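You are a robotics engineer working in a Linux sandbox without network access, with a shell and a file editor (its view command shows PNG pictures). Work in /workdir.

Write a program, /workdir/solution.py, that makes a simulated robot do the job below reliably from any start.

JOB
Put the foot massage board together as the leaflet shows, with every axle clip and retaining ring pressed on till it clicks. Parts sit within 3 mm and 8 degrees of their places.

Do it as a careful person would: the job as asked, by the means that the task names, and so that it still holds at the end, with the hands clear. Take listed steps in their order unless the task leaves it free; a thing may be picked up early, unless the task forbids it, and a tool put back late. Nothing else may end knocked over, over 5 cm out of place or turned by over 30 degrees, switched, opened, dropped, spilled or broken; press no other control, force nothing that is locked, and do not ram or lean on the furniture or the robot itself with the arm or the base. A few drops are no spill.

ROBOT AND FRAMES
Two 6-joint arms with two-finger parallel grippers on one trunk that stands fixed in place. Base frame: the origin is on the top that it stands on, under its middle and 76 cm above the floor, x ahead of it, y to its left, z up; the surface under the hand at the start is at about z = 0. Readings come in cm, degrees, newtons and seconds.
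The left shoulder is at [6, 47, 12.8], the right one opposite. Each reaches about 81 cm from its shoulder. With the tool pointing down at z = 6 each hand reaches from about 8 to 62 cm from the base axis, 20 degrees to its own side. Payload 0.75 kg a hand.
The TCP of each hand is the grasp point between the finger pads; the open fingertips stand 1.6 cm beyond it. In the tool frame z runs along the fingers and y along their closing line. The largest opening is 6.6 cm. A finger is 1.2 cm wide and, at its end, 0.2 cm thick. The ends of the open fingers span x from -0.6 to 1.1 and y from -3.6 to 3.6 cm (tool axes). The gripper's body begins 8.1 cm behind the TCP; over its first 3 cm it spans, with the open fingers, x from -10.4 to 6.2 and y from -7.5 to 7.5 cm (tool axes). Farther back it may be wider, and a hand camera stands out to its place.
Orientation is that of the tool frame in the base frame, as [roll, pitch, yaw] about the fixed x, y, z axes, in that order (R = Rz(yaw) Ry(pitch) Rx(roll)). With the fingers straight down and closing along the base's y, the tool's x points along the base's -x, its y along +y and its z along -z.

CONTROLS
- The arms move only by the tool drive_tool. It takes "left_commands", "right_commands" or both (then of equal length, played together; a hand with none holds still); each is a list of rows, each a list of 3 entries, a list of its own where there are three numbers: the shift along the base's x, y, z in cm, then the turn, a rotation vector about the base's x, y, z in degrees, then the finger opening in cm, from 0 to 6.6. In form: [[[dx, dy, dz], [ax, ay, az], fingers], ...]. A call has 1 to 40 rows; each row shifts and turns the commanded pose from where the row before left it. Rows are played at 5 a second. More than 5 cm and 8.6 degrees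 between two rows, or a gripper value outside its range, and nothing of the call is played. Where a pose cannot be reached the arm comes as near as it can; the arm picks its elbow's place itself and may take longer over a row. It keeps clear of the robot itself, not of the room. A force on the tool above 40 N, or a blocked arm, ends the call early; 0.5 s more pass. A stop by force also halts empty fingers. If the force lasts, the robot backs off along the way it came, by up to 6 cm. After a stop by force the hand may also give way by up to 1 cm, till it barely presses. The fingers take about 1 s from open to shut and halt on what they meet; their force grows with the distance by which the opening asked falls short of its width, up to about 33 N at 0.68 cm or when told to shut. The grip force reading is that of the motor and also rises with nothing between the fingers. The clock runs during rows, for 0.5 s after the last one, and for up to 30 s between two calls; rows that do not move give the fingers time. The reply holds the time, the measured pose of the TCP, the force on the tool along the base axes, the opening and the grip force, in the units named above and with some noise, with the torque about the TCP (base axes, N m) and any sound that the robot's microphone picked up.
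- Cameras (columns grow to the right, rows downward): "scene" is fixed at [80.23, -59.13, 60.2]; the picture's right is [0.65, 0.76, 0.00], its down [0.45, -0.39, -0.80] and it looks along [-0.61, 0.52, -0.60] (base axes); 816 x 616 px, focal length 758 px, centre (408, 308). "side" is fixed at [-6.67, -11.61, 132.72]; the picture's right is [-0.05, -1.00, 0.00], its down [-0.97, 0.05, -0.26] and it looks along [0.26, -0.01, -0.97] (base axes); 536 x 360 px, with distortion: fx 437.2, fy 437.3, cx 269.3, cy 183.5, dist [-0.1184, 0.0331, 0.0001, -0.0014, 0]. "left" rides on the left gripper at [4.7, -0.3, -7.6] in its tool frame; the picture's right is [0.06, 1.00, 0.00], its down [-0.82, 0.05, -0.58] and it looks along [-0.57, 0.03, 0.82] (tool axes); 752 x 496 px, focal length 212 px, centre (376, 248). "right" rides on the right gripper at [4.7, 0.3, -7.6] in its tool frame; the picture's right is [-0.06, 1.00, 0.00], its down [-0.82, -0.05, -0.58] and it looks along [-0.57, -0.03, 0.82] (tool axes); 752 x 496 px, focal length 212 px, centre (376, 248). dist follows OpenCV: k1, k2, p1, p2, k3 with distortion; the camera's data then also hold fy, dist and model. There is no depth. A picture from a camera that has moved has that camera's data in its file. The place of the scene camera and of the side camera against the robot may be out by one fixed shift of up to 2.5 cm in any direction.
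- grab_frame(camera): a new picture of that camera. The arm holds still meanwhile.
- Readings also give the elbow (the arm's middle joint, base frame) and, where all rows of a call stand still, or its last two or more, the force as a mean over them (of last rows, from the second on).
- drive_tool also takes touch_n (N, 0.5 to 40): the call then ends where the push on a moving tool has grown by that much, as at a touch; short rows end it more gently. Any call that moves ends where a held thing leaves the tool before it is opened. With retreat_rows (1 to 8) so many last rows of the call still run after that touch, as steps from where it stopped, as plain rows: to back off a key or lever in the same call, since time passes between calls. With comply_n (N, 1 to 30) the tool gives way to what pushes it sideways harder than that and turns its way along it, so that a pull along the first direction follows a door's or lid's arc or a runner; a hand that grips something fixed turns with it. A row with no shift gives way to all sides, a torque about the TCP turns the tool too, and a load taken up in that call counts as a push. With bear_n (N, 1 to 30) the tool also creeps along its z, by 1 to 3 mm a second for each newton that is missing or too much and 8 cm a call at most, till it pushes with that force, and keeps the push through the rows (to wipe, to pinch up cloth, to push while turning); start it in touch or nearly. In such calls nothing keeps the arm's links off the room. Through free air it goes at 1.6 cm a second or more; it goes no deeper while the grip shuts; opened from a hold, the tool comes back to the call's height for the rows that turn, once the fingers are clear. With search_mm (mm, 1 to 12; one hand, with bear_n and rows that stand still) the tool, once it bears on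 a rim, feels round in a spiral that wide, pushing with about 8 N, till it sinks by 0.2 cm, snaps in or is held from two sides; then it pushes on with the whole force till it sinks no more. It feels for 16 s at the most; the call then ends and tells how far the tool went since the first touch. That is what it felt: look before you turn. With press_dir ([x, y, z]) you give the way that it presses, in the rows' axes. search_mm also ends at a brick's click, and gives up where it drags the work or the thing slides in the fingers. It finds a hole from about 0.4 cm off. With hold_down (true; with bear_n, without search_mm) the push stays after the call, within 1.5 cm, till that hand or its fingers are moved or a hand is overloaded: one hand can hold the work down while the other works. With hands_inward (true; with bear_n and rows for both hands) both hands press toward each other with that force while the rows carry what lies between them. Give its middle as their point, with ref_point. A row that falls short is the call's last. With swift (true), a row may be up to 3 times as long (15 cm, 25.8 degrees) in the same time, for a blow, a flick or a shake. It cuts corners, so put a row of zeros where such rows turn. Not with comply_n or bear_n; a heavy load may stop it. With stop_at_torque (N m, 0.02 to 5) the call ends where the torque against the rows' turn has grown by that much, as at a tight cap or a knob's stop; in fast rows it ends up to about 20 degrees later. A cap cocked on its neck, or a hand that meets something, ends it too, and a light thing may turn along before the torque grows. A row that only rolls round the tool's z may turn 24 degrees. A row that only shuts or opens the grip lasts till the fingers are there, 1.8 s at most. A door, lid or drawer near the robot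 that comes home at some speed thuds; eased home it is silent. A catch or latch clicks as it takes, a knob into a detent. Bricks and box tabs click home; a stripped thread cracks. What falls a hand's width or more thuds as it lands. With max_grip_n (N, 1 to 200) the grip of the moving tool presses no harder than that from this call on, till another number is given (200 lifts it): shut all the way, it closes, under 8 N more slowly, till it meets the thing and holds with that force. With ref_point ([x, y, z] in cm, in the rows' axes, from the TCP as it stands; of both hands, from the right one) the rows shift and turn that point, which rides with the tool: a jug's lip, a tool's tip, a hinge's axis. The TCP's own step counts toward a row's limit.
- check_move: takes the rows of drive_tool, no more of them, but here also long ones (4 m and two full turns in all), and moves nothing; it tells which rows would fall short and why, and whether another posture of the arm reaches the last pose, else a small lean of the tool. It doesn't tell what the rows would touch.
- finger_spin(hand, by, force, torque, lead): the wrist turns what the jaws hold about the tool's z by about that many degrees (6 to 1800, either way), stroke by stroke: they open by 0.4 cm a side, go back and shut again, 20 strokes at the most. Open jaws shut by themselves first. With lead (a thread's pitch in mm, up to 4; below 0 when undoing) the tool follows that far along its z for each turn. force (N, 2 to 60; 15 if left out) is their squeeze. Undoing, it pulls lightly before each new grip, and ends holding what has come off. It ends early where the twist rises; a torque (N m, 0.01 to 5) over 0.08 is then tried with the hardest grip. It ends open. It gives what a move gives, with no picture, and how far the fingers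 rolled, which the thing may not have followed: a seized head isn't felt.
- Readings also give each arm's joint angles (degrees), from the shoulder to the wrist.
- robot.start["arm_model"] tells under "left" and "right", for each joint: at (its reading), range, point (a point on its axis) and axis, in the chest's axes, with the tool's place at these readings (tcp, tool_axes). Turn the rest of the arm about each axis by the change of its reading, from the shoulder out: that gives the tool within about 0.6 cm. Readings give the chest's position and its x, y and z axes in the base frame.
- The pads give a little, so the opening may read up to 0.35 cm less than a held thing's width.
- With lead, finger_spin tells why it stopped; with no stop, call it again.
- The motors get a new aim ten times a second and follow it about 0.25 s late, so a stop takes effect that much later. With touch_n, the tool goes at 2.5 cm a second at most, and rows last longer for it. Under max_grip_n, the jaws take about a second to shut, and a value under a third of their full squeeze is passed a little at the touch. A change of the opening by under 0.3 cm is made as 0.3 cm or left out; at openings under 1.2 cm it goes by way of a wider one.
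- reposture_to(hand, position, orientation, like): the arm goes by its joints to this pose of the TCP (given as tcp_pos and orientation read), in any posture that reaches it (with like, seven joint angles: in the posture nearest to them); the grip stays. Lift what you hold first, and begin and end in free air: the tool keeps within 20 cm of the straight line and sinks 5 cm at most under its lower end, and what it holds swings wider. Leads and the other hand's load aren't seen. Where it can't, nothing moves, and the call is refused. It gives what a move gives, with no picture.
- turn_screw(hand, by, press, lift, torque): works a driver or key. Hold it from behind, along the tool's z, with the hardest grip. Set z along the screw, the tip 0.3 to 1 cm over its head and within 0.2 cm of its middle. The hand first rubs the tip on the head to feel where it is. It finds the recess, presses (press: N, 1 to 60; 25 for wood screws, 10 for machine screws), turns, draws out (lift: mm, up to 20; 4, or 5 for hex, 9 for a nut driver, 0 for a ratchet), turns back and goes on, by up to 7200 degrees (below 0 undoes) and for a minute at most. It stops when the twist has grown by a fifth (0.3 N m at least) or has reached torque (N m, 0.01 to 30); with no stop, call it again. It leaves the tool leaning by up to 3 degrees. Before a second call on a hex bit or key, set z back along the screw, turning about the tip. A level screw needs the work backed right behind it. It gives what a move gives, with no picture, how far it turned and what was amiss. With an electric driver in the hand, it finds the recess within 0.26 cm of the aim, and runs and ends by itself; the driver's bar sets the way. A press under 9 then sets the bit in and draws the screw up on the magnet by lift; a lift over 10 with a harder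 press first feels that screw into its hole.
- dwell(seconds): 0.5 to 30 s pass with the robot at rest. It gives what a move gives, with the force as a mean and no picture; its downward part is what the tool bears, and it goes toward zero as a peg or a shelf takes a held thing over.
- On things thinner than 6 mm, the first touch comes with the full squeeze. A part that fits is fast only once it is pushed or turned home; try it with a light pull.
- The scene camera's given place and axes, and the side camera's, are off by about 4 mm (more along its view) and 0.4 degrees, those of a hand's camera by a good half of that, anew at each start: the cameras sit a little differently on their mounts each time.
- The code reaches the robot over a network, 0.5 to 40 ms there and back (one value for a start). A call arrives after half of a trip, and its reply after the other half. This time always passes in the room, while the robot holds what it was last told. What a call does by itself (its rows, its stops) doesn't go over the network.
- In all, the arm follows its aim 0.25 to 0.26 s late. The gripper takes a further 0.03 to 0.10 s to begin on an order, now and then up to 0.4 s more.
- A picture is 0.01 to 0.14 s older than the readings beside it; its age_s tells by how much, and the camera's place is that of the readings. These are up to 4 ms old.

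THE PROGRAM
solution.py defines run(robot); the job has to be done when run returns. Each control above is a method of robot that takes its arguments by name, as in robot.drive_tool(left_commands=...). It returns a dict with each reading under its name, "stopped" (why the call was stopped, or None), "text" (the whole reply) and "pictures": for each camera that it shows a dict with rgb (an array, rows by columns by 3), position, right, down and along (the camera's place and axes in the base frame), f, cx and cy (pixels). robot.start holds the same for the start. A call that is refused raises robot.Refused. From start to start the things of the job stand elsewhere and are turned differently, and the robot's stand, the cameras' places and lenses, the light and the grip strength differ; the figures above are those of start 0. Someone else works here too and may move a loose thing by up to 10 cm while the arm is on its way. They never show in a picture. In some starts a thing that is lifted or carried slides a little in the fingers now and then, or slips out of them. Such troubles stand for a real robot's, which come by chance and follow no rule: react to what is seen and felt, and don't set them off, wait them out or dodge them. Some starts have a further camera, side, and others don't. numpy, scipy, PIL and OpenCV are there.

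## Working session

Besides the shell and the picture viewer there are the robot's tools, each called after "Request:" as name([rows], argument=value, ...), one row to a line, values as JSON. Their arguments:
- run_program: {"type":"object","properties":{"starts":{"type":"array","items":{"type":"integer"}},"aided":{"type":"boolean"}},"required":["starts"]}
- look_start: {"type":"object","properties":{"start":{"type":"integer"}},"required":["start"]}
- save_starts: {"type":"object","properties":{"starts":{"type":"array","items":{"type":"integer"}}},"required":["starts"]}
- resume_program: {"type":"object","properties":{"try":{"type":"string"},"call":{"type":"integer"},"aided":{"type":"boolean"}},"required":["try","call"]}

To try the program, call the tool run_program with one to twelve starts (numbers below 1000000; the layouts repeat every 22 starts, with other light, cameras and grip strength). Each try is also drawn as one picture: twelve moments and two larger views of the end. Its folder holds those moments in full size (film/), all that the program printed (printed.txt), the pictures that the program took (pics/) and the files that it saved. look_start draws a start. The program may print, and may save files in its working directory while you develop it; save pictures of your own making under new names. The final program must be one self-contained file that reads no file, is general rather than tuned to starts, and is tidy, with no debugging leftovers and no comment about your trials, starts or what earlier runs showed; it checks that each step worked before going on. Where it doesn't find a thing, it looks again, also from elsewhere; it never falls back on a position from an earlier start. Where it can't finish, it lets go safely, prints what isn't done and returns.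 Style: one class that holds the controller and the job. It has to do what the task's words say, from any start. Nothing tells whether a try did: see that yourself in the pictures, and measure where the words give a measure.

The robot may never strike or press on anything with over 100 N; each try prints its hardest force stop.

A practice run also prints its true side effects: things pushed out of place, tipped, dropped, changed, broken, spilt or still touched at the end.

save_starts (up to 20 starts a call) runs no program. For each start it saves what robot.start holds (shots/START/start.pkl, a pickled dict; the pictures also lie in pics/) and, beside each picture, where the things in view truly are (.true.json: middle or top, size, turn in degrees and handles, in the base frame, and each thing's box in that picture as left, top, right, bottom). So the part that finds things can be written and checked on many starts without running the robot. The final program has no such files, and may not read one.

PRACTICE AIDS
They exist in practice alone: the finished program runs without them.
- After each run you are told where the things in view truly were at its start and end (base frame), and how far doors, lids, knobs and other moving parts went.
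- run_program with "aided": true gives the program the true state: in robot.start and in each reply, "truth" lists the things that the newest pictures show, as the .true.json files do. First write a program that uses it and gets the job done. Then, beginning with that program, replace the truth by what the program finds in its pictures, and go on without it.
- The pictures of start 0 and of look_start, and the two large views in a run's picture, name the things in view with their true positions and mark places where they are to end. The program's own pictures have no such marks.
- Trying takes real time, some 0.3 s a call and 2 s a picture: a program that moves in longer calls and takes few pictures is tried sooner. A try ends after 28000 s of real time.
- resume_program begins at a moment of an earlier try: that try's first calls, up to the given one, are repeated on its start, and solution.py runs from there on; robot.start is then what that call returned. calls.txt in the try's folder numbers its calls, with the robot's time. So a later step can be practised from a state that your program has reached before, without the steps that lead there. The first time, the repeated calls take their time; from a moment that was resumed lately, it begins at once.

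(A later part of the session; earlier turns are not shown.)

View /workdir/view/a.png

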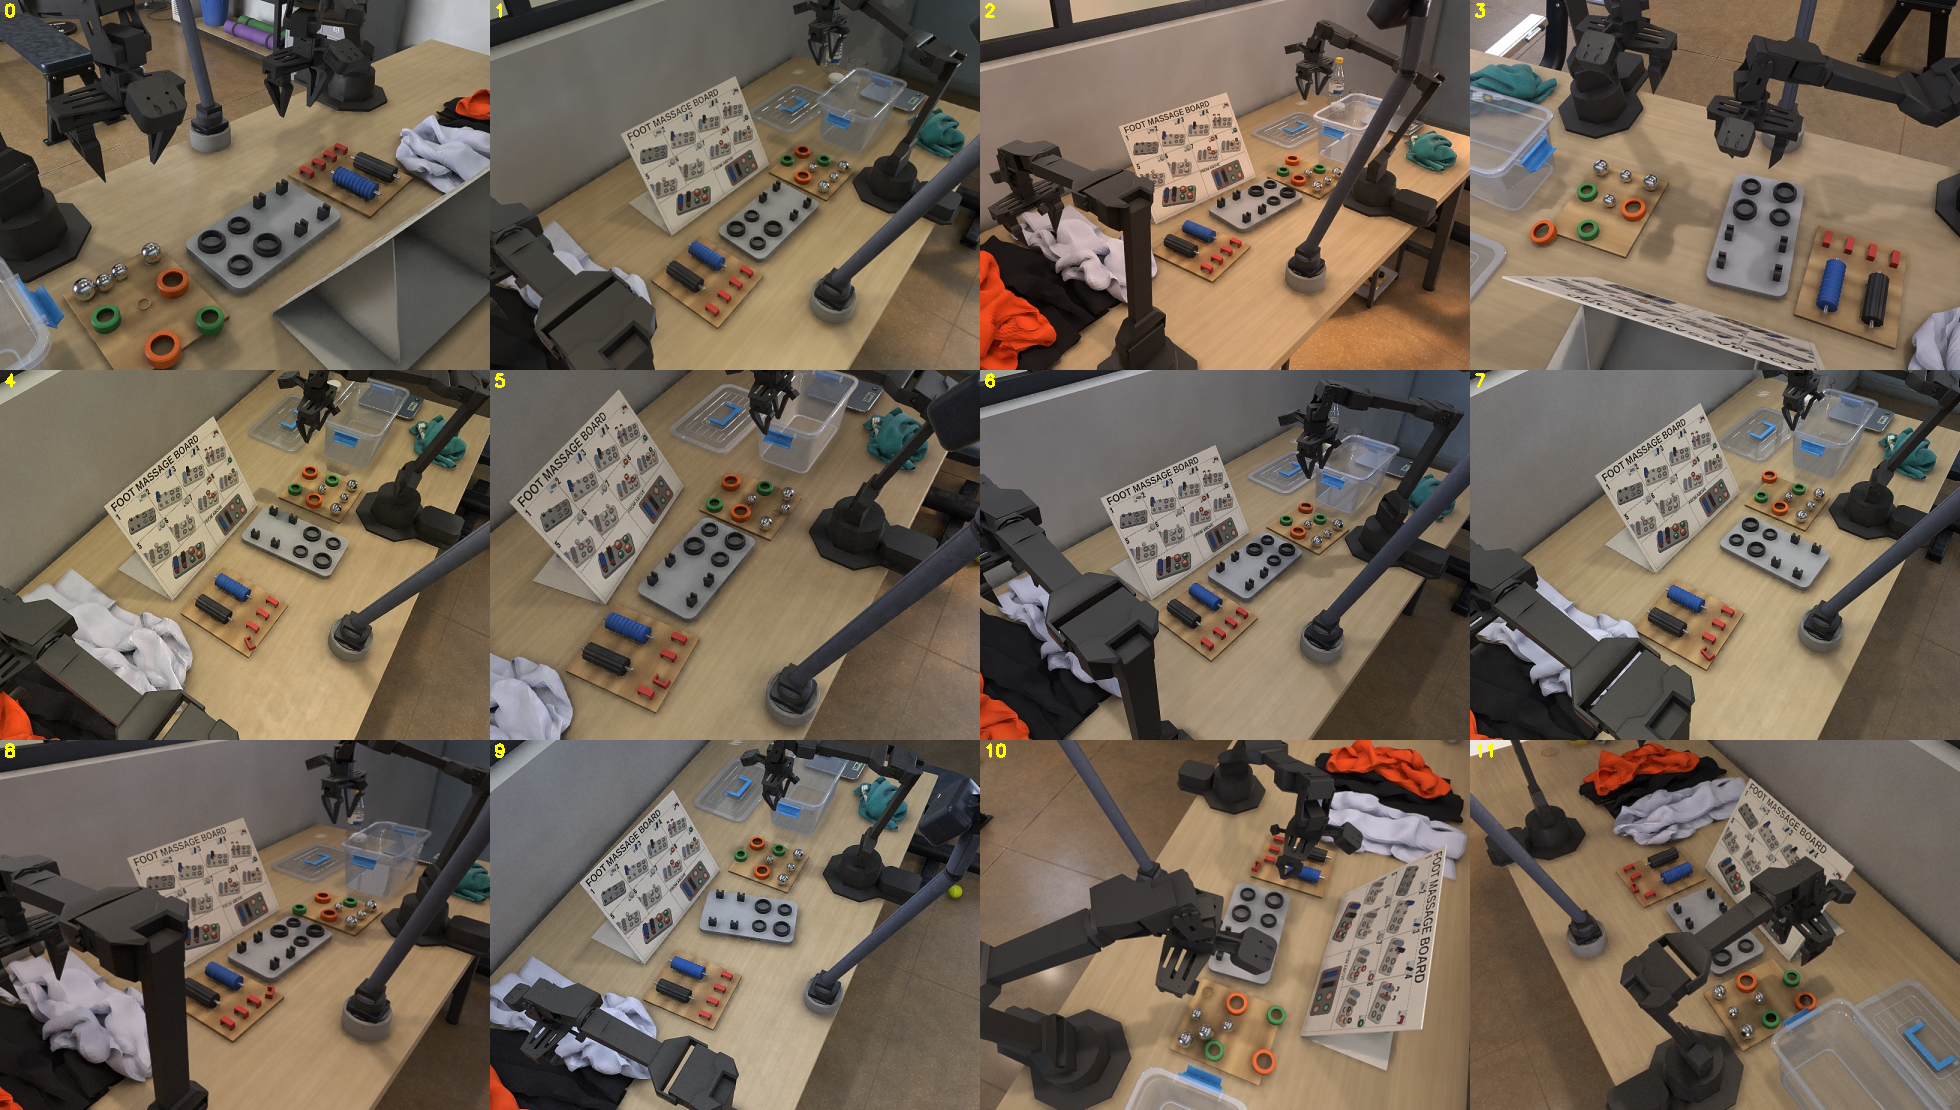

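View /workdir/view/c.png

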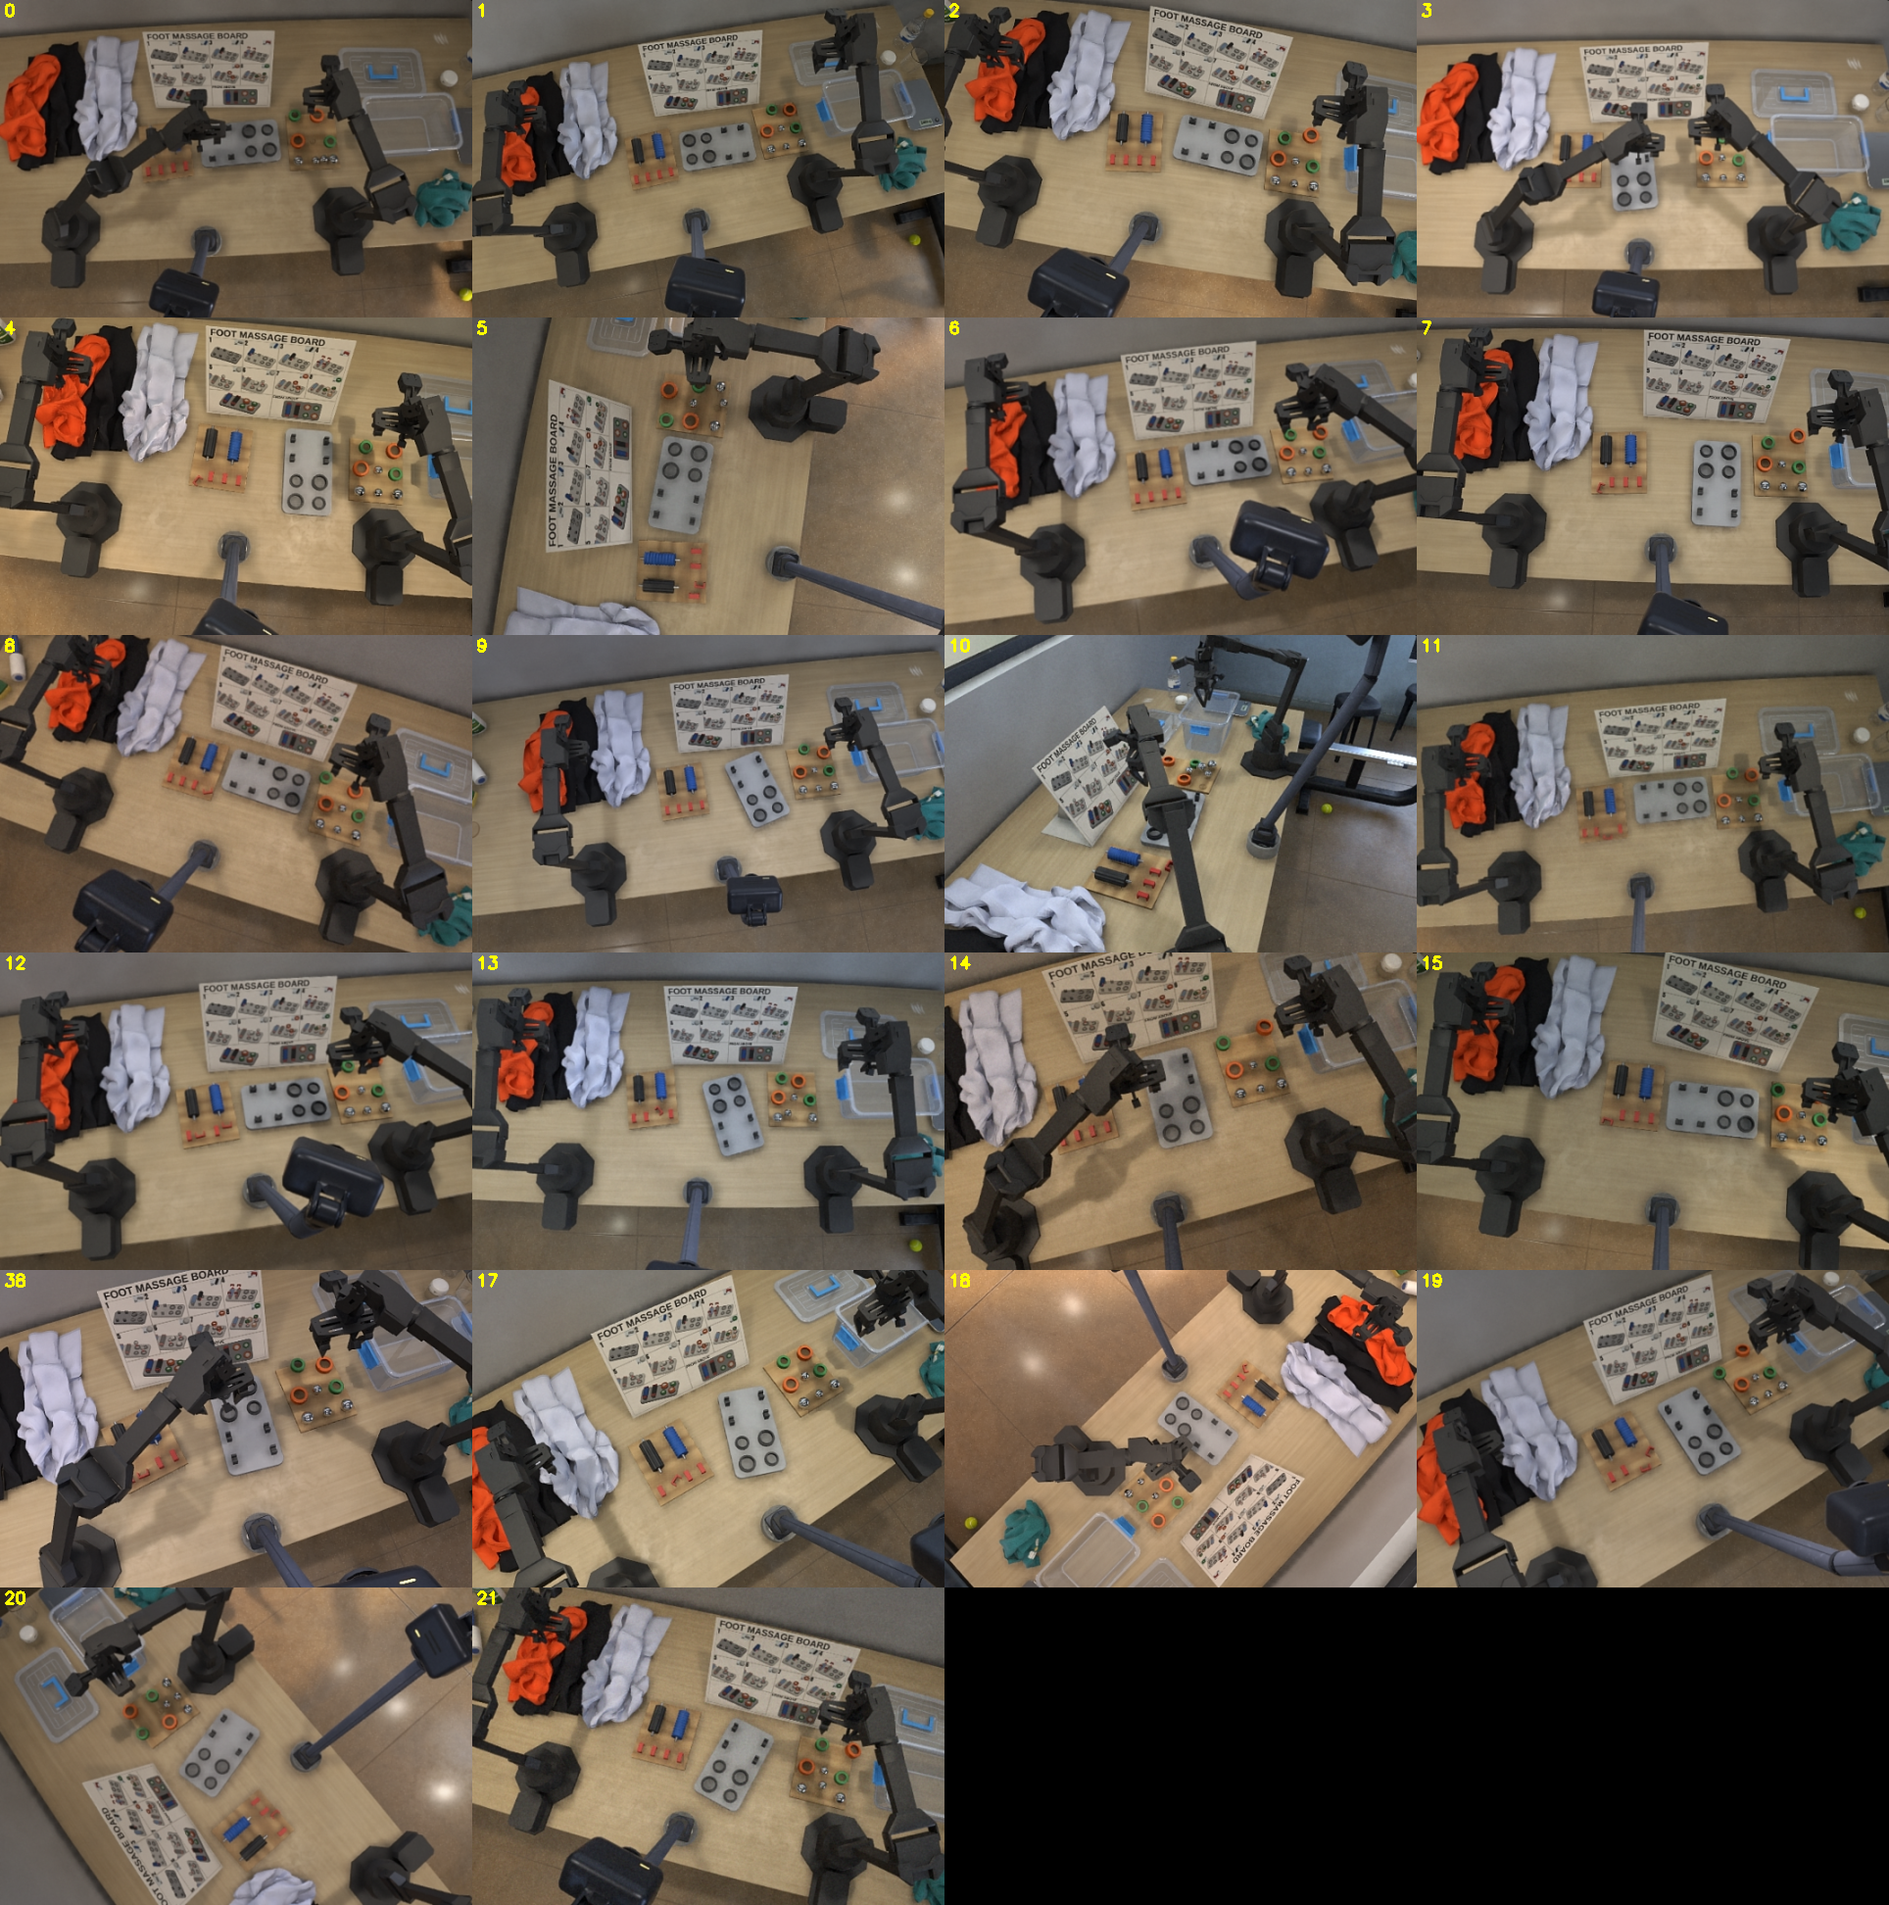

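```bash
cd /workdir; cat > tools/truth.py <<'EOF'
import json,glob,pickle
import numpy as np
def truth(s):
    out=[]
    for c in ['scene','side','left','right']:
        try: t=json.load(open(f'/workdir/shots/{s}/pics/000_{c}.true.json'))['things']
        except FileNotFoundError: continue
        for x in t:
            if not any(o['name']==x['name'] and o['centre']==x['centre'] for o in out): out.append(x)
    return out
def start(s): return pickle.load(open(f'/workdir/shots/{s}/start.pkl','rb'))
EOF
python3 - <<'EOF'
import sys; sys.path.insert(0,'/workdir/tools')
from truth import *
for s in list(range(16))+[38]+list(range(17,24)):
    T=truth(s); d=start(s)
    print('==',s,'L',d['left_tcp_pos'],'R',d['right_tcp_pos'],list(d['pictures']), d['arm_model']['left']['point'][1], d['chest position'])
    def f(t): return f"({t['centre'][0]:.0f},{t['centre'][1]:.0f},{t['centre'][2]:.1f} y{t['yaw']:.0f} t{t['tilt']})"
    for nm in ['massage board','ribbed roller','fluted roller']:
        print(nm[:6],' '.join(f(t) for t in T if t['name']==nm),end=' ')
    print()
    print('  clip',' '.join(f(t) for t in T if t['name']=='axle clip'))
    print('  ring',' '.join(t['name'][0]+f(t) for t in T if 'ring' in t['name']))
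    print('  ball',' '.join(t['name'][0]+f"({t['centre'][0]:.1f},{t['centre'][1]:.1f},{t['centre'][2]:.1f})" for t in T if 'ball' in t['name']))
EOF
```

```text
== 0 L [29.02, -0.74, 21.63] R [34.14, -37.41, 27.98] ['scene', 'right', 'left', 'side'] [6.0, 47.0, 0.0] [0.01, 0.0, 12.81]
massag (34,-13,2.4 y-87 t0) ribbed (36,10,2.8 y-84 t90) fluted (36,18,2.8 y-84 t90) 
  clip (25,20,1.8 y6 t0) (25,15,1.8 y6 t0) (26,11,1.8 y6 t0) (26,6,1.8 y6 t0)
  ring l(34,-33,1.8 y-90 t0) l(43,-41,1.8 y175 t0) s(43,-33,1.7 y162 t0) s(33,-45,1.7 y-90 t0)
  ball l(26.0,-32.8,2.7) l(26.0,-45.2,2.7) s(25.9,-39.0,2.3) s(26.4,-42.0,2.3)
== 1 L [39.55, 46.92, 20.38] R [33.96, -47.46, 34.72] ['scene', 'right', 'left', 'side'] [6.0, 47.0, 0.0] [0.0, -0.02, 12.82]
massag (27,-13,2.4 y88 t0) ribbed (31,9,2.8 y-89 t90) fluted (30,17,2.8 y-89 t90) 
  clip (20,19,1.8 y1 t0) (20,15,1.8 y1 t0) (20,10,1.8 y1 t0) (20,6,1.8 y1 t0)
  ring l(28,-33,1.8 y-90 t0) l(36,-45,1.8 y-90 t0) s(37,-38,1.7 y-13 t0) s(28,-45,1.7 y-90 t0)
  ball l(21.0,-32.8,2.7) l(21.0,-45.2,2.7) s(21.0,-39.0,2.3) s(28.5,-39.0,2.3)
== 2 L [39.55, 47.04, 20.48] R [30.2, -44.1, 30.61] ['scene', 'right', 'left', 'side'] [6.0, 47.0, 0.0] [0.01, 0.02, 12.8]
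massag (30,-18,2.4 y-95 t0) ribbed (32,6,2.8 y-83 t90) fluted (31,14,2.8 y-83 t90) 
  clip (20,15,1.8 y7 t0) (20,10,1.8 y7 t0) (21,6,1.8 y7 t0) (22,2,1.8 y7 t0)
  ring l(28,-38,1.8 y-90 t0) l(38,-49,1.8 y-176 t0) s(36,-40,1.7 y-90 t0) s(28,-50,1.7 y-90 t0)
  ball l(21.0,-37.8,2.7) l(21.0,-50.2,2.7) s(21.0,-44.0,2.3) s(28.5,-44.0,2.3)
== 3 L [28.99, 0.28, 21.7] R [28.36, -21.24, 31.72] ['scene', 'right', 'left', 'side'] [6.0, 47.0, 0.0] [-0.01, -0.0, 12.81]
massag (29,3,2.4 y-174 t0) ribbed (37,19,2.8 y-90 t90) fluted (37,27,2.8 y-90 t90) 
  clip (26,30,1.8 y0 t0) (26,25,1.8 y0 t0) (26,21,1.8 y0 t0) (26,16,1.8 y0 t0)
  ring l(34,-23,1.8 y-90 t0) l(45,-38,1.4 y-91 t12) s(41,-30,1.7 y-146 t0) s(33,-35,1.7 y-90 t0)
  ball l(26.0,-22.8,2.7) l(26.0,-35.2,2.7) s(26.0,-29.0,2.3) s(33.5,-29.0,2.3)
== 4 L [39.65, 46.96, 25.55] R [31.94, -38.08, 26.08] ['scene', 'right', 'left', 'side'] [6.0, 47.0, 0.0] [0.01, 0.01, 12.81]
massag (26,-21,2.4 y-179 t0) ribbed (32,3,2.8 y-93 t90) fluted (32,11,2.8 y-93 t90) 
  clip (20,13,1.6 y147 t90) (22,9,1.8 y-3 t0) (21,5,1.8 y-3 t0) (21,1,1.8 y-3 t0)
  ring l(28,-38,1.8 y-90 t0) l(36,-50,1.8 y-90 t0) s(36,-40,1.7 y-90 t0) s(28,-50,1.7 y-90 t0)
  ball l(21.0,-37.8,2.7) l(21.0,-50.2,2.7) s(21.0,-44.0,2.3) s(28.5,-44.0,2.3)
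== 5 L [39.63, 46.95, 25.15] R [30.79, -46.81, 25.63] ['scene', 'right', 'left', 'side'] [6.0, 47.0, 0.0] [0.01, 0.02, 12.8]
massag (34,-19,2.4 y-92 t0) ribbed (36,4,2.8 y-84 t90) fluted (35,12,2.8 y-84 t90) 
  clip (25,13,1.8 y6 t0) (24,10,1.6 y-178 t90) (26,4,1.8 y6 t0) (26,0,1.8 y6 t0)
  ring l(34,-38,1.8 y-90 t0) l(42,-47,1.8 y132 t0) s(41,-38,1.7 y165 t0) s(33,-50,1.7 y-90 t0)
  ball l(26.0,-37.8,2.7) l(26.0,-50.2,2.7) s(24.4,-45.4,2.3) s(33.5,-44.0,2.3)
== 6 L [39.7, 46.99, 29.13] R [22.91, -27.06, 29.64] ['scene', 'right', 'left', 'side'] [6.0, 47.0, 0.0] [-0.02, -0.02, 12.81]
massag (30,-13,2.4 y-91 t0) ribbed (31,8,2.8 y-90 t90) fluted (31,16,2.8 y-90 t90) 
  clip (20,18,1.8 y0 t0) (20,14,1.8 y0 t0) (20,10,1.8 y0 t0) (20,5,1.8 y0 t0)
  ring l(28,-34,1.8 y-93 t0) l(34,-48,1.8 y74 t0) s(35,-37,1.7 y-82 t0) s(27,-45,1.7 y-93 t0)
  ball l(21.1,-32.8,2.7) l(20.5,-45.2,2.7) s(20.8,-39.0,2.3) s(28.2,-39.4,2.3)
== 7 L [39.66, 46.96, 26.88] R [30.26, -41.4, 27.4] ['scene', 'right', 'left', 'side'] [6.0, 47.0, 0.0] [0.0, -0.01, 12.79]
massag (22,-18,2.4 y-2 t0) ribbed (32,11,2.8 y-87 t90) fluted (31,19,2.8 y-87 t90) 
  clip (19,20,1.6 y164 t90) (21,16,1.8 y3 t0) (21,12,1.8 y3 t0) (21,7,1.8 y3 t0)
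  ring l(28,-33,1.8 y-90 t0) l(39,-45,1.8 y92 t0) s(36,-35,1.7 y-90 t0) s(28,-45,1.7 y-90 t0)
  ball l(21.0,-32.8,2.7) l(21.0,-45.2,2.7) s(21.0,-39.0,2.3) s(28.5,-39.0,2.3)
== 8 L [39.54, 47.08, 20.44] R [27.2, -31.8, 32.93] ['scene', 'right', 'left', 'side'] [6.0, 47.0, 0.0] [-0.02, 0.0, 12.79]
massag (30,-12,2.4 y-92 t0) ribbed (32,9,2.8 y-90 t90) fluted (32,17,2.8 y-90 t90) 
  clip (22,20,1.8 y0 t0) (22,15,1.8 y0 t0) (22,11,1.8 y0 t0) (21,6,1.6 y-65 t90)
  ring l(28,-33,1.8 y-90 t0) l(36,-42,1.8 y178 t0) s(38,-31,1.7 y-89 t0) s(28,-45,1.7 y-90 t0)
  ball l(21.1,-32.8,2.7) l(21.0,-45.2,2.7) s(21.0,-39.0,2.3) s(28.5,-39.0,2.3)
== 9 L [39.62, 46.96, 24.17] R [33.54, -42.1, 24.69] ['scene', 'right', 'left', 'side'] [6.0, 47.0, 0.0] [-0.0, -0.01, 12.8]
massag (29,-16,2.4 y-164 t0) ribbed (36,9,2.8 y-88 t90) fluted (36,17,2.8 y-88 t90) 
  clip (25,19,1.8 y2 t0) (25,15,1.8 y2 t0) (26,10,1.8 y2 t0) (26,6,1.8 y2 t0)
  ring l(34,-33,1.8 y-90 t0) l(40,-45,1.8 y-90 t0) s(43,-37,1.7 y128 t0) s(33,-45,1.7 y-90 t0)
  ball l(26.0,-32.8,2.7) l(26.0,-45.2,2.7) s(26.0,-39.0,2.3) s(33.5,-39.0,2.3)
== 10 L [35.31, 3.37, 21.71] R [28.74, -30.45, 31.95] ['scene', 'right', 'left', 'side'] [6.0, 47.0, 0.0] [-0.01, 0.02, 12.78]
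massag (30,-3,2.4 y95 t0) ribbed (38,19,2.8 y-90 t90) fluted (38,27,2.8 y-90 t90) 
  clip (27,30,1.8 y0 t0) (27,26,1.8 y0 t0) (27,21,1.8 y0 t0) (24,18,1.6 y85 t90)
  ring l(34,-23,1.8 y-90 t0) l(43,-33,1.8 y135 t0) s(43,-23,1.7 y143 t0) s(33,-35,1.7 y-90 t0)
  ball l(29.5,-32.2,2.7) l(26.0,-35.2,2.7) s(26.0,-29.0,2.3) s(33.5,-29.0,2.3)
== 11 L [39.63, 46.97, 25.56] R [31.41, -44.2, 25.92] ['scene', 'right', 'left', 'side'] [6.0, 47.0, 0.0] [0.01, -0.01, 12.81]
massag (31,-14,2.4 y-89 t0) ribbed (32,9,2.8 y-88 t90) fluted (32,17,2.8 y-88 t90) 
  clip (21,19,1.8 y2 t0) (21,15,1.8 y2 t0) (19,11,1.6 y-93 t90) (21,6,1.8 y2 t0)
  ring l(28,-33,1.8 y-90 t0) l(38,-46,1.8 y-24 t0) s(39,-38,1.7 y175 t0) s(28,-45,1.7 y-90 t0)
  ball l(21.0,-32.8,2.7) l(21.0,-45.2,2.7) s(21.0,-39.0,2.3) s(28.5,-39.0,2.3)
== 12 L [39.64, 47.05, 25.68] R [23.79, -26.27, 26.13] ['scene', 'right', 'left', 'side'] [6.0, 47.0, 0.0] [-0.01, -0.01, 12.79]
massag (28,-13,2.4 y-90 t0) ribbed (31,9,2.8 y-87 t90) fluted (31,17,2.8 y-87 t90) 
  clip (20,19,1.8 y3 t0) (20,16,1.6 y-84 t90) (21,10,1.8 y3 t0) (22,7,1.6 y-90 t90)
  ring l(28,-32,1.8 y-163 t0) l(40,-48,1.4 y173 t12) s(38,-37,1.7 y-14 t0) s(28,-45,1.7 y-90 t0)
  ball l(21.0,-32.8,2.7) l(21.0,-45.2,2.7) s(21.0,-39.0,2.3) s(28.5,-39.0,2.3)
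== 13 L [39.72, 46.96, 29.45] R [33.99, -43.45, 29.89] ['scene', 'right', 'left', 'side'] [6.0, 47.0, 0.0] [-0.0, 0.02, 12.8]
massag (28,-12,2.4 y16 t0) ribbed (37,14,2.8 y-83 t90) fluted (36,22,2.8 y-83 t90) 
  clip (25,23,1.8 y7 t0) (26,19,1.8 y7 t0) (28,14,1.6 y40 t90) (27,10,1.8 y7 t0)
  ring l(34,-28,1.8 y-90 t0) l(40,-36,1.8 y-3 t0) s(41,-30,1.7 y-90 t0) s(33,-40,1.7 y-90 t0)
  ball l(26.0,-27.7,2.7) l(26.0,-40.2,2.7) s(27.6,-31.5,2.3) s(33.5,-34.0,2.3)
== 14 L [29.04, -0.03, 21.72] R [33.12, -40.33, 25.22] ['scene', 'right', 'left', 'side'] [6.0, 47.0, 0.0] [0.01, 0.01, 12.81]
massag (30,-10,2.4 y179 t0) ribbed (37,14,2.8 y-88 t90) fluted (37,22,2.8 y-88 t90) 
  clip (26,24,1.8 y2 t0) (26,20,1.8 y2 t0) (27,16,1.8 y2 t0) (27,11,1.8 y2 t0)
  ring l(34,-28,1.8 y-90 t0) l(44,-41,1.5 y38 t15) s(42,-28,1.7 y-125 t0) s(33,-40,1.7 y-90 t0)
  ball l(26.0,-27.8,2.7) l(26.0,-40.2,2.7) s(26.0,-34.0,2.3) s(33.5,-34.0,2.3)
== 15 L [39.69, 47.06, 26.57] R [29.06, -34.11, 26.96] ['scene', 'right', 'left', 'side'] [6.0, 47.0, 0.0] [0.02, 0.0, 12.81]
massag (32,-12,2.4 y-90 t0) ribbed (37,9,2.8 y-90 t90) fluted (37,17,2.8 y-90 t90) 
  clip (24,19,1.6 y80 t90) (26,15,1.8 y0 t0) (26,11,1.8 y0 t0) (26,6,1.8 y0 t0)
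  ring l(33,-34,1.8 y-89 t0) l(40,-45,1.8 y-89 t0) s(40,-32,1.7 y179 t0) s(32,-46,1.7 y-89 t0)
  ball l(25.2,-33.4,2.7) l(25.4,-45.8,2.7) s(25.3,-39.6,2.3) s(32.8,-39.5,2.3)
== 38 L [29.01, 1.08, 21.78] R [31.57, -27.53, 27.64] ['scene', 'right', 'left', 'side'] [6.0, 47.0, 0.0] [0.03, 0.01, 12.78]
massag (30,-6,2.4 y-4 t0) ribbed (37,20,2.8 y-80 t90) fluted (35,28,2.8 y-80 t90) 
  clip (24,29,1.8 y10 t0) (24,25,1.6 y-85 t90) (26,20,1.8 y10 t0) (27,16,1.8 y10 t0)
  ring l(33,-23,1.8 y-90 t0) l(40,-34,1.8 y-90 t0) s(42,-27,1.7 y-148 t0) s(32,-35,1.7 y-90 t0)
  ball l(25.5,-22.8,2.7) l(25.6,-35.2,2.7) s(25.5,-29.0,2.3) s(33.0,-29.0,2.3)
== 17 L [39.56, 47.07, 20.42] R [26.1, -39.62, 33.86] ['scene', 'right', 'left', 'side'] [6.0, 47.0, 0.0] [0.0, 0.01, 12.79]
massag (28,-9,2.4 y159 t0) ribbed (36,13,2.8 y-91 t90) fluted (36,21,2.8 y-91 t90) 
  clip (26,23,1.8 y-1 t0) (26,18,1.6 y115 t90) (25,14,1.8 y-1 t0) (25,10,1.8 y-1 t0)
  ring l(34,-28,1.8 y-90 t0) l(40,-40,1.8 y-90 t0) s(42,-32,1.7 y51 t0) s(33,-40,1.7 y-90 t0)
  ball l(26.0,-27.8,2.7) l(26.0,-40.2,2.7) s(26.0,-34.0,2.3) s(33.5,-34.0,2.3)
== 18 L [39.7, 47.04, 28.58] R [23.63, -26.4, 29.05] ['scene', 'right', 'left', 'side'] [6.0, 47.0, 0.0] [-0.01, -0.01, 12.82]
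massag (22,-10,2.4 y-174 t0) ribbed (31,10,2.8 y-86 t90) fluted (31,18,2.8 y-86 t90) 
  clip (19,19,1.6 y-33 t90) (20,16,1.8 y4 t0) (21,11,1.8 y4 t0) (21,7,1.8 y4 t0)
  ring l(28,-33,1.8 y-90 t0) l(36,-45,1.8 y-90 t0) s(36,-35,1.7 y-90 t0) s(28,-45,1.7 y-90 t0)
  ball l(21.0,-32.8,2.7) l(21.0,-45.2,2.7) s(21.0,-39.0,2.3) s(28.5,-39.0,2.3)
== 19 L [39.55, 46.97, 20.46] R [28.87, -30.34, 32.33] ['scene', 'right', 'left', 'side'] [6.0, 47.0, 0.0] [-0.01, -0.03, 12.82]
massag (27,-12,2.4 y-179 t0) ribbed (37,9,2.8 y-90 t90) fluted (37,17,2.8 y-90 t90) 
  clip (26,20,1.8 y0 t0) (26,15,1.8 y0 t0) (24,9,1.6 y-99 t90) (28,6,1.6 y125 t90)
  ring l(34,-33,1.8 y-90 t0) l(45,-42,1.6 y31 t16) s(41,-29,1.6 y-53 t22) s(33,-45,1.7 y-90 t0)
  ball l(26.0,-32.8,2.7) l(26.0,-45.2,2.7) s(26.0,-39.0,2.3) s(33.5,-39.0,2.3)
== 20 L [39.64, 47.0, 26.01] R [31.94, -48.39, 26.51] ['scene', 'right', 'left', 'side'] [6.0, 47.0, 0.0] [-0.01, 0.02, 12.79]
massag (22,-20,2.4 y16 t0) ribbed (33,4,2.8 y-87 t90) fluted (32,12,2.8 y-87 t90) 
  clip (22,14,1.8 y3 t0) (20,8,1.6 y4 t90) (22,5,1.8 y3 t0) (22,1,1.8 y3 t0)
  ring l(28,-38,1.8 y-90 t0) l(37,-50,1.8 y-176 t0) s(38,-41,1.7 y-162 t0) s(28,-50,1.7 y-90 t0)
  ball l(21.0,-37.8,2.7) l(21.0,-50.2,2.7) s(21.0,-44.0,2.3) s(25.6,-44.0,2.3)
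== 21 L [39.65, 46.9, 25.91] R [31.31, -34.51, 26.35] ['scene', 'right', 'left', 'side'] [6.0, 47.0, 0.0] [0.01, 0.01, 12.82]
massag (24,-11,2.4 y165 t0) ribbed (32,9,2.8 y-90 t90) fluted (32,17,2.8 y-90 t90) 
  clip (22,20,1.8 y0 t0) (22,15,1.8 y0 t0) (22,11,1.8 y0 t0) (22,6,1.8 y0 t0)
  ring l(28,-33,1.8 y-90 t0) l(38,-48,1.6 y173 t15) s(37,-37,1.7 y119 t0) s(28,-45,1.7 y-90 t0)
  ball l(21.0,-32.8,2.7) l(21.0,-45.2,2.7) s(23.7,-39.2,2.3) s(28.5,-39.0,2.3)
== 22 L [39.57, 46.99, 20.5] R [31.93, -47.66, 30.87] ['scene', 'right', 'left', 'side'] [6.0, 47.0, 0.0] [0.02, 0.01, 12.8]
massag (34,-13,2.4 y-87 t0) ribbed (36,10,2.8 y-84 t90) fluted (36,18,2.8 y-84 t90) 
  clip (25,20,1.8 y6 t0) (25,15,1.8 y6 t0) (26,11,1.8 y6 t0) (26,6,1.8 y6 t0)
  ring l(34,-33,1.8 y-90 t0) l(43,-41,1.8 y175 t0) s(43,-33,1.7 y162 t0) s(33,-45,1.7 y-90 t0)
  ball l(26.0,-32.8,2.7) l(26.0,-45.2,2.7) s(26.0,-39.0,2.3) s(26.4,-42.0,2.3)
== 23 L [39.61, 46.91, 20.39] R [28.99, -38.86, 33.39] ['scene', 'right', 'left', 'side'] [6.0, 47.0, 0.0] [-0.01, 0.0, 12.8]
massag (27,-13,2.4 y88 t0) ribbed (31,9,2.8 y-89 t90) fluted (30,17,2.8 y-89 t90) 
  clip (20,19,1.8 y1 t0) (20,15,1.8 y1 t0) (20,10,1.8 y1 t0) (20,6,1.8 y1 t0)
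  ring l(28,-33,1.8 y-90 t0) l(36,-45,1.8 y-90 t0) s(37,-38,1.7 y-13 t0) s(28,-45,1.7 y-90 t0)
  ball l(21.0,-32.8,2.7) l(21.0,-45.2,2.7) s(21.0,-39.0,2.3) s(28.5,-39.0,2.3)
```

Request:
look_start(start=5)

```text
time: 0.0
left_tcp_pos: [39.63, 46.95, 25.15]
left_orientation: [179.9, -0.5, 180.0]
left_contact_force: [-0.1, 0.0, -0.3]
left_ft_torque: [-0.02, 0.01, -0.02]
left_finger_gap: 6.59
left_grip_force: 0.0
left_joint angles: [0.2, -4.0, 0.0, 90.2, -0.1, 94.3, 0.1]
left_elbow: [9.89, 47.02, 43.1]
right_tcp_pos: [30.79, -46.81, 25.63]
right_orientation: [-179.9, -0.3, 179.8]
right_contact_force: [0.1, 0.0, 0.0]
right_ft_torque: [-0.02, 0.03, -0.01]
right_finger_gap: 6.59
right_grip_force: 0.1
right_joint angles: [0.5, -20.6, 0.0, 105.6, -0.1, 95.4, 0.7]
right_elbow: [1.0, -47.0, 43.02]
chest position: [0.01, 0.02, 12.8]
chest axes: [[1.0, 0.0, 0.0], [0.0, 1.0, 0.0], [0.0, 0.0, 1.0]]
pictures: runs/003_start5/pics/000_scene.png, runs/003_start5/pics/000_right.png, runs/003_start5/pics/000_left.png, runs/003_start5/pics/000_side.png
```

View /workdir/runs/003_start5/pics/000_scene.png

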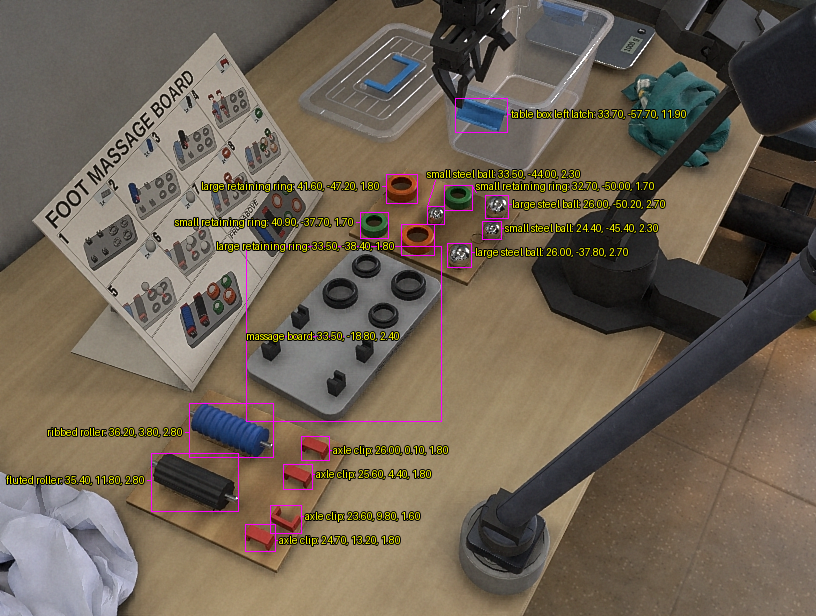

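```bash
cd /workdir; python3 - <<'EOF'
import cv2,numpy as np
im=cv2.imread('shots/5/pics/000_scene.png')
src=np.float32([[33,218],[216,33],[323,208],[187,387]])
dst=np.float32([[0,0],[1400,0],[1400,1000],[0,1000]])
H=cv2.getPerspectiveTransform(src,dst)
cv2.imwrite('view/a.png',cv2.warpPerspective(im,H,(1400,1000),flags=cv2.INTER_CUBIC))
EOF
```

```text
(no output)
```

View /workdir/view/a.png

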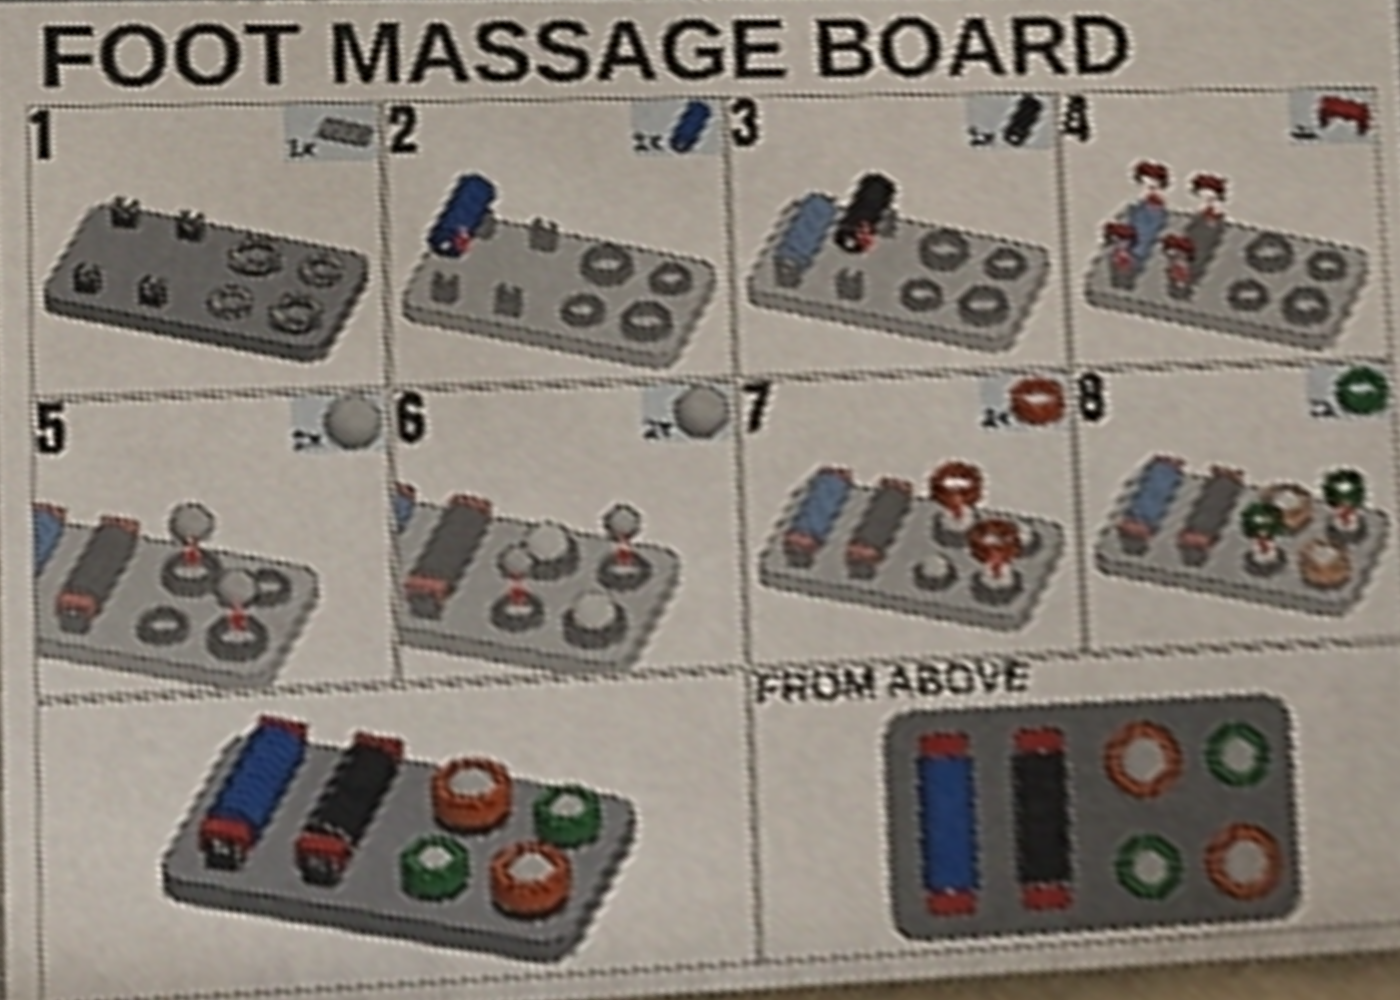

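```bash
cd /workdir; cat > solution.py <<'EOF'
import numpy as np, time, os, pickle, sys
from scipy.spatial.transform import Rotation as Rot

def rot(rpy): return Rot.from_euler('xyz', rpy, degrees=True)

class X:
    def __init__(s, robot):
        s.r=robot; s.last=robot.start
        s.log=[]
    def pose(s,h): return np.array(s.last[h+'_tcp_pos']), rot(s.last[h+'_orientation'])
    def step(s,h,dp,dr=(0,0,0),g=6.6,n=None,**kw):
        dp=np.array(dp,float); dr=np.array(dr,float)
        n=n or int(max(1,np.ceil(np.linalg.norm(dp)/3),np.ceil(np.linalg.norm(dr)/7)))
        rows=[[list(dp/n),list(dr/n),g]]*n
        t=time.time()
        s.last=s.r.drive_tool(**{h+'_commands':rows},**kw)
        l=s.last
        print(h,np.round(dp,2),np.round(dr,1),'->',l['time'],l[h+'_tcp_pos'],l[h+'_orientation'],l[h+'_contact_force'],l['stopped'],list(l.get('pictures',{})),round(time.time()-t,2))
    def go(s,h,p,rpy,g=6.6):
        p0,r0=s.pose(h)
        s.step(h,np.array(p)-p0,(rot(rpy)*r0.inv()).as_rotvec(degrees=True),g)
    def pic(s,c):
        t=time.time()
        r=s.r.grab_frame(camera=c); print('pic',c,round(time.time()-t,2),r['time'] if 'time' in r else None)
        s.log.append(r)
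        return r

def run(robot):
    print(os.getcwd(), os.listdir('.'), sys.version, os.cpu_count(), os.path.exists('/workdir/tools'))
    x=X(robot)
    print([k for k in dir(robot) if not k.startswith('_')])
    x.go('left',[34,12,14],[180,0,180])
    print(x.last['text'])
    x.step('left',[0,0,0]); x.step('left',[0,0,0])
    r=x.pic('left'); print(r['text'], list(r))
    for i in range(6): x.step('left',[0.1,0,0])
    for i in range(6): x.step('left',[-0.1,0,0])
    for i in range(6): x.step('left',[0,0.1,0])
    for i in range(6): x.step('left',[0,0,0.1])
    x.go('left',[25,9,7],[180,0,180]); x.pic('left')
    x.go('left',[25,9,7],[180,0,90]); x.pic('left')
    x.go('left',[34,8,9],[180,0,90]); x.pic('left')
    x.go('left',[36,8,9],[180,0,180]); x.pic('left')
    x.go('left',[31,-10,9],[180,0,180]); x.pic('left')
    x.go('left',[29,-10,8],[180,0,90]); x.pic('left')
    x.go('left',[30,10,20],[180,0,180])
    x.go('right',[33,-24,14],[180,0,180]); x.pic('right')
    x.go('right',[33,-24,7],[180,0,180]); x.pic('right')
    x.go('right',[36,-38,7],[180,0,180]); x.pic('right')
    x.go('right',[29,-41,8],[180,0,180]); x.pic('right')
    x.pic('scene')
    pickle.dump(x.log,open('log.pkl','wb'))
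EOF
```

```text
(no output)
```

Request:
run_program(starts=[5], aided=true)

```text
start 5: the program ran to its end; ended at 43 s after 50 calls; force stops 0; side effects: none; picture: runs/004_start5/film.png
truly, at the start (base frame, cm): massage board middle [33.5, -18.8, 2.4], turned -92.0 degrees; ribbed roller middle [36.2, 3.8, 2.8], turned -84.0 degrees; fluted roller middle [35.4, 11.8, 2.8], turned -84.0 degrees; large steel ball middle [26.0, -37.8, 2.7], turned -90.0 degrees; large steel ball middle [26.0, -50.2, 2.7], turned -90.0 degrees; small steel ball middle [24.4, -45.4, 2.3], turned -106.0 degrees; small steel ball middle [33.5, -44.0, 2.3], turned -90.0 degrees; axle clip middle [24.7, 13.2, 1.8], turned 6.0 degrees; axle clip middle [23.6, 9.8, 1.6], turned -178.0 degrees; axle clip middle [25.6, 4.4, 1.8], turned 6.0 degrees; axle clip middle [26.0, 0.1, 1.8], turned 6.0 degrees; large retaining ring middle [33.5, -38.4, 1.8], turned -90.0 degrees; large retaining ring middle [41.6, -47.2, 1.8], turned 132.0 degrees; small retaining ring middle [40.9, -37.7, 1.7], turned 165.0 degrees; small retaining ring middle [32.7, -50.0, 1.7], turned -90.0 degrees; table box left latch middle [33.7, -57.7, 11.9], turned to 148.0 degrees (shut 0.0, open 150.0)
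truly, at the end (base frame, cm): massage board middle [33.5, -18.8, 2.4], turned -92.0 degrees; ribbed roller middle [36.2, 3.8, 2.8], turned -84.0 degrees; fluted roller middle [35.4, 11.8, 2.8], turned -84.0 degrees; large steel ball middle [26.0, -37.8, 2.7], turned -90.0 degrees; large steel ball middle [26.0, -50.2, 2.7], turned -90.0 degrees; small steel ball middle [24.4, -45.4, 2.3], turned -106.0 degrees; small steel ball middle [33.5, -44.0, 2.3], turned -90.0 degrees; axle clip middle [24.7, 13.2, 1.8], turned 6.0 degrees; axle clip middle [23.6, 9.8, 1.6], turned -178.0 degrees; axle clip middle [25.6, 4.4, 1.8], turned 6.0 degrees; axle clip middle [26.0, 0.1, 1.8], turned 6.0 degrees; large retaining ring middle [33.5, -38.4, 1.8], turned -90.0 degrees; large retaining ring middle [41.6, -47.2, 1.8], turned 132.0 degrees; small retaining ring middle [40.9, -37.7, 1.7], turned 165.0 degrees; small retaining ring middle [32.7, -50.0, 1.7], turned -90.0 degrees; ball board middle [33.5, -44.0, 0.6], turned -90.0 degrees
truly, parts that move: table box left latch turns from 0 (shut) to 150 (open) degrees: 148 at the start, 148 to 148 on the way, 148 at the end
 -7.0, 3.1] None [] 0.65
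left [0.  0.1 0. ] [0. 0. 0.] -> 17.3 [33.94, 12.34, 13.32] [178.7, -0.2, 180.0] [5.4, -7.5, 3.3] None [] 0.48
left [0.  0.1 0. ] [0. 0. 0.] -> 18.0 [33.89, 12.42, 13.2] [178.6, -0.3, -179.9] [5.8, -8.6, 2.2] None [] 0.48
left [0.  0.  0.1] [0. 0. 0.] -> 18.8 [33.87, 12.48, 13.12] [178.5, -0.4, -179.9] [6.7, -9.4, 0.8] None [] 0.48
left [0.  0.  0.1] [0. 0. 0.] -> 19.5 [33.87, 12.5, 13.12] [178.4, -0.4, -179.9] [1.7, -2.3, -3.1] None [] 0.48
left [0.  0.  0.1] [0. 0. 0.] -> 20.2 [33.86, 12.57, 13.15] [178.3, -0.4, -179.9] [1.1, -0.9, -3.9] None [] 0.48
left [0.  0.  0.1] [0. 0. 0.] -> 21.0 [33.86, 12.57, 13.17] [178.3, -0.4, -179.9] [0.9, -1.3, -3.6] None [] 0.48
left [0.  0.  0.1] [0. 0. 0.] -> 21.7 [33.83, 12.62, 13.19] [178.2, -0.5, -179.9] [1.3, -1.9, -3.6] None [] 0.73
left [0.  0.  0.1] [0. 0. 0.] -> 22.5 [33.78, 12.66, 13.24] [178.1, -0.6, -179.9] [-1.4, 1.1, -6.4] None [] 0.57
left [-8.78 -3.66 -6.24] [-1.9 -0.6 -0.1] -> 23.8 [25.23, 9.1, 7.5] [180.0, 0.6, 179.8] [4.2, -10.0, -0.2] None [] 1.06
pic left 0.47 None
left [-0.23 -0.1  -0.5 ] [  0.5   0.5 -89.8] -> 27.0 [24.74, 9.01, 7.88] [-178.0, 0.3, 90.7] [-6.0, 10.1, -0.7] None [] 2.42
pic left 0.68 None
left [ 9.26 -1.01  1.12] [ 0.3 -2.  -0.7] -> 28.4 [33.78, 7.94, 8.93] [-179.6, 0.1, 89.6] [-8.1, 10.9, -2.2] None [] 0.98
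pic left 0.44 None
left [2.22 0.06 0.07] [ 0.4 -0.2 90.4] -> 31.6 [36.12, 7.93, 9.05] [178.8, -0.1, 179.3] [-9.3, 11.8, -1.1] None [] 2.06
pic left 0.47 None
left [ -5.12 -17.93  -0.05] [-1.2 -0.1  0.7] -> 33.6 [32.81, -4.72, 8.75] [179.3, 0.2, -179.7] [-1.9, 5.5, 1.7] None [] 1.43
pic left 0.59 None
left [-3.81 -5.28 -0.75] [ -0.4   0.7 -90.3] -> 34.5 [32.26, -5.07, 8.61] [179.6, -0.2, 170.4] [-1.2, 4.9, 2.2] None [] 0.75
pic left 0.43 None
left [-2.26 15.07 11.39] [-0.4 -0.2  9.6] -> 36.6 [30.14, 9.28, 18.93] [179.2, -0.4, 179.1] [8.0, -12.1, 2.3] None [] 1.51
right [  2.23  22.79 -11.59] [ 0.2 -0.3  0.2] -> 39.0 [32.61, -24.45, 14.0] [-179.5, -0.1, 179.7] [-6.8, -6.1, -1.4] None [] 1.73
pic right 0.68 None
right [ 0.39  0.45 -7.  ] [ 0.5 -0.1  0.3] -> 40.1 [33.3, -23.67, 7.4] [179.6, 0.5, -179.8] [0.6, 0.8, 4.3] None [] 0.94
pic right 0.48 None
right [  2.7  -14.33  -0.4 ] [-0.4  0.5 -0.2] -> 41.7 [35.88, -37.78, 6.0] [-179.7, -1.6, -179.6] [10.0, 3.9, -1.6] None [] 1.08
pic right 0.48 None
right [-6.88 -3.22  2.  ] [ 0.3 -1.6 -0.4] -> 42.9 [29.34, -41.09, 8.44] [179.7, 0.9, 179.9] [9.0, 3.5, -1.7] None [] 0.91
pic right 0.52 None
pic scene 0.55 None
```

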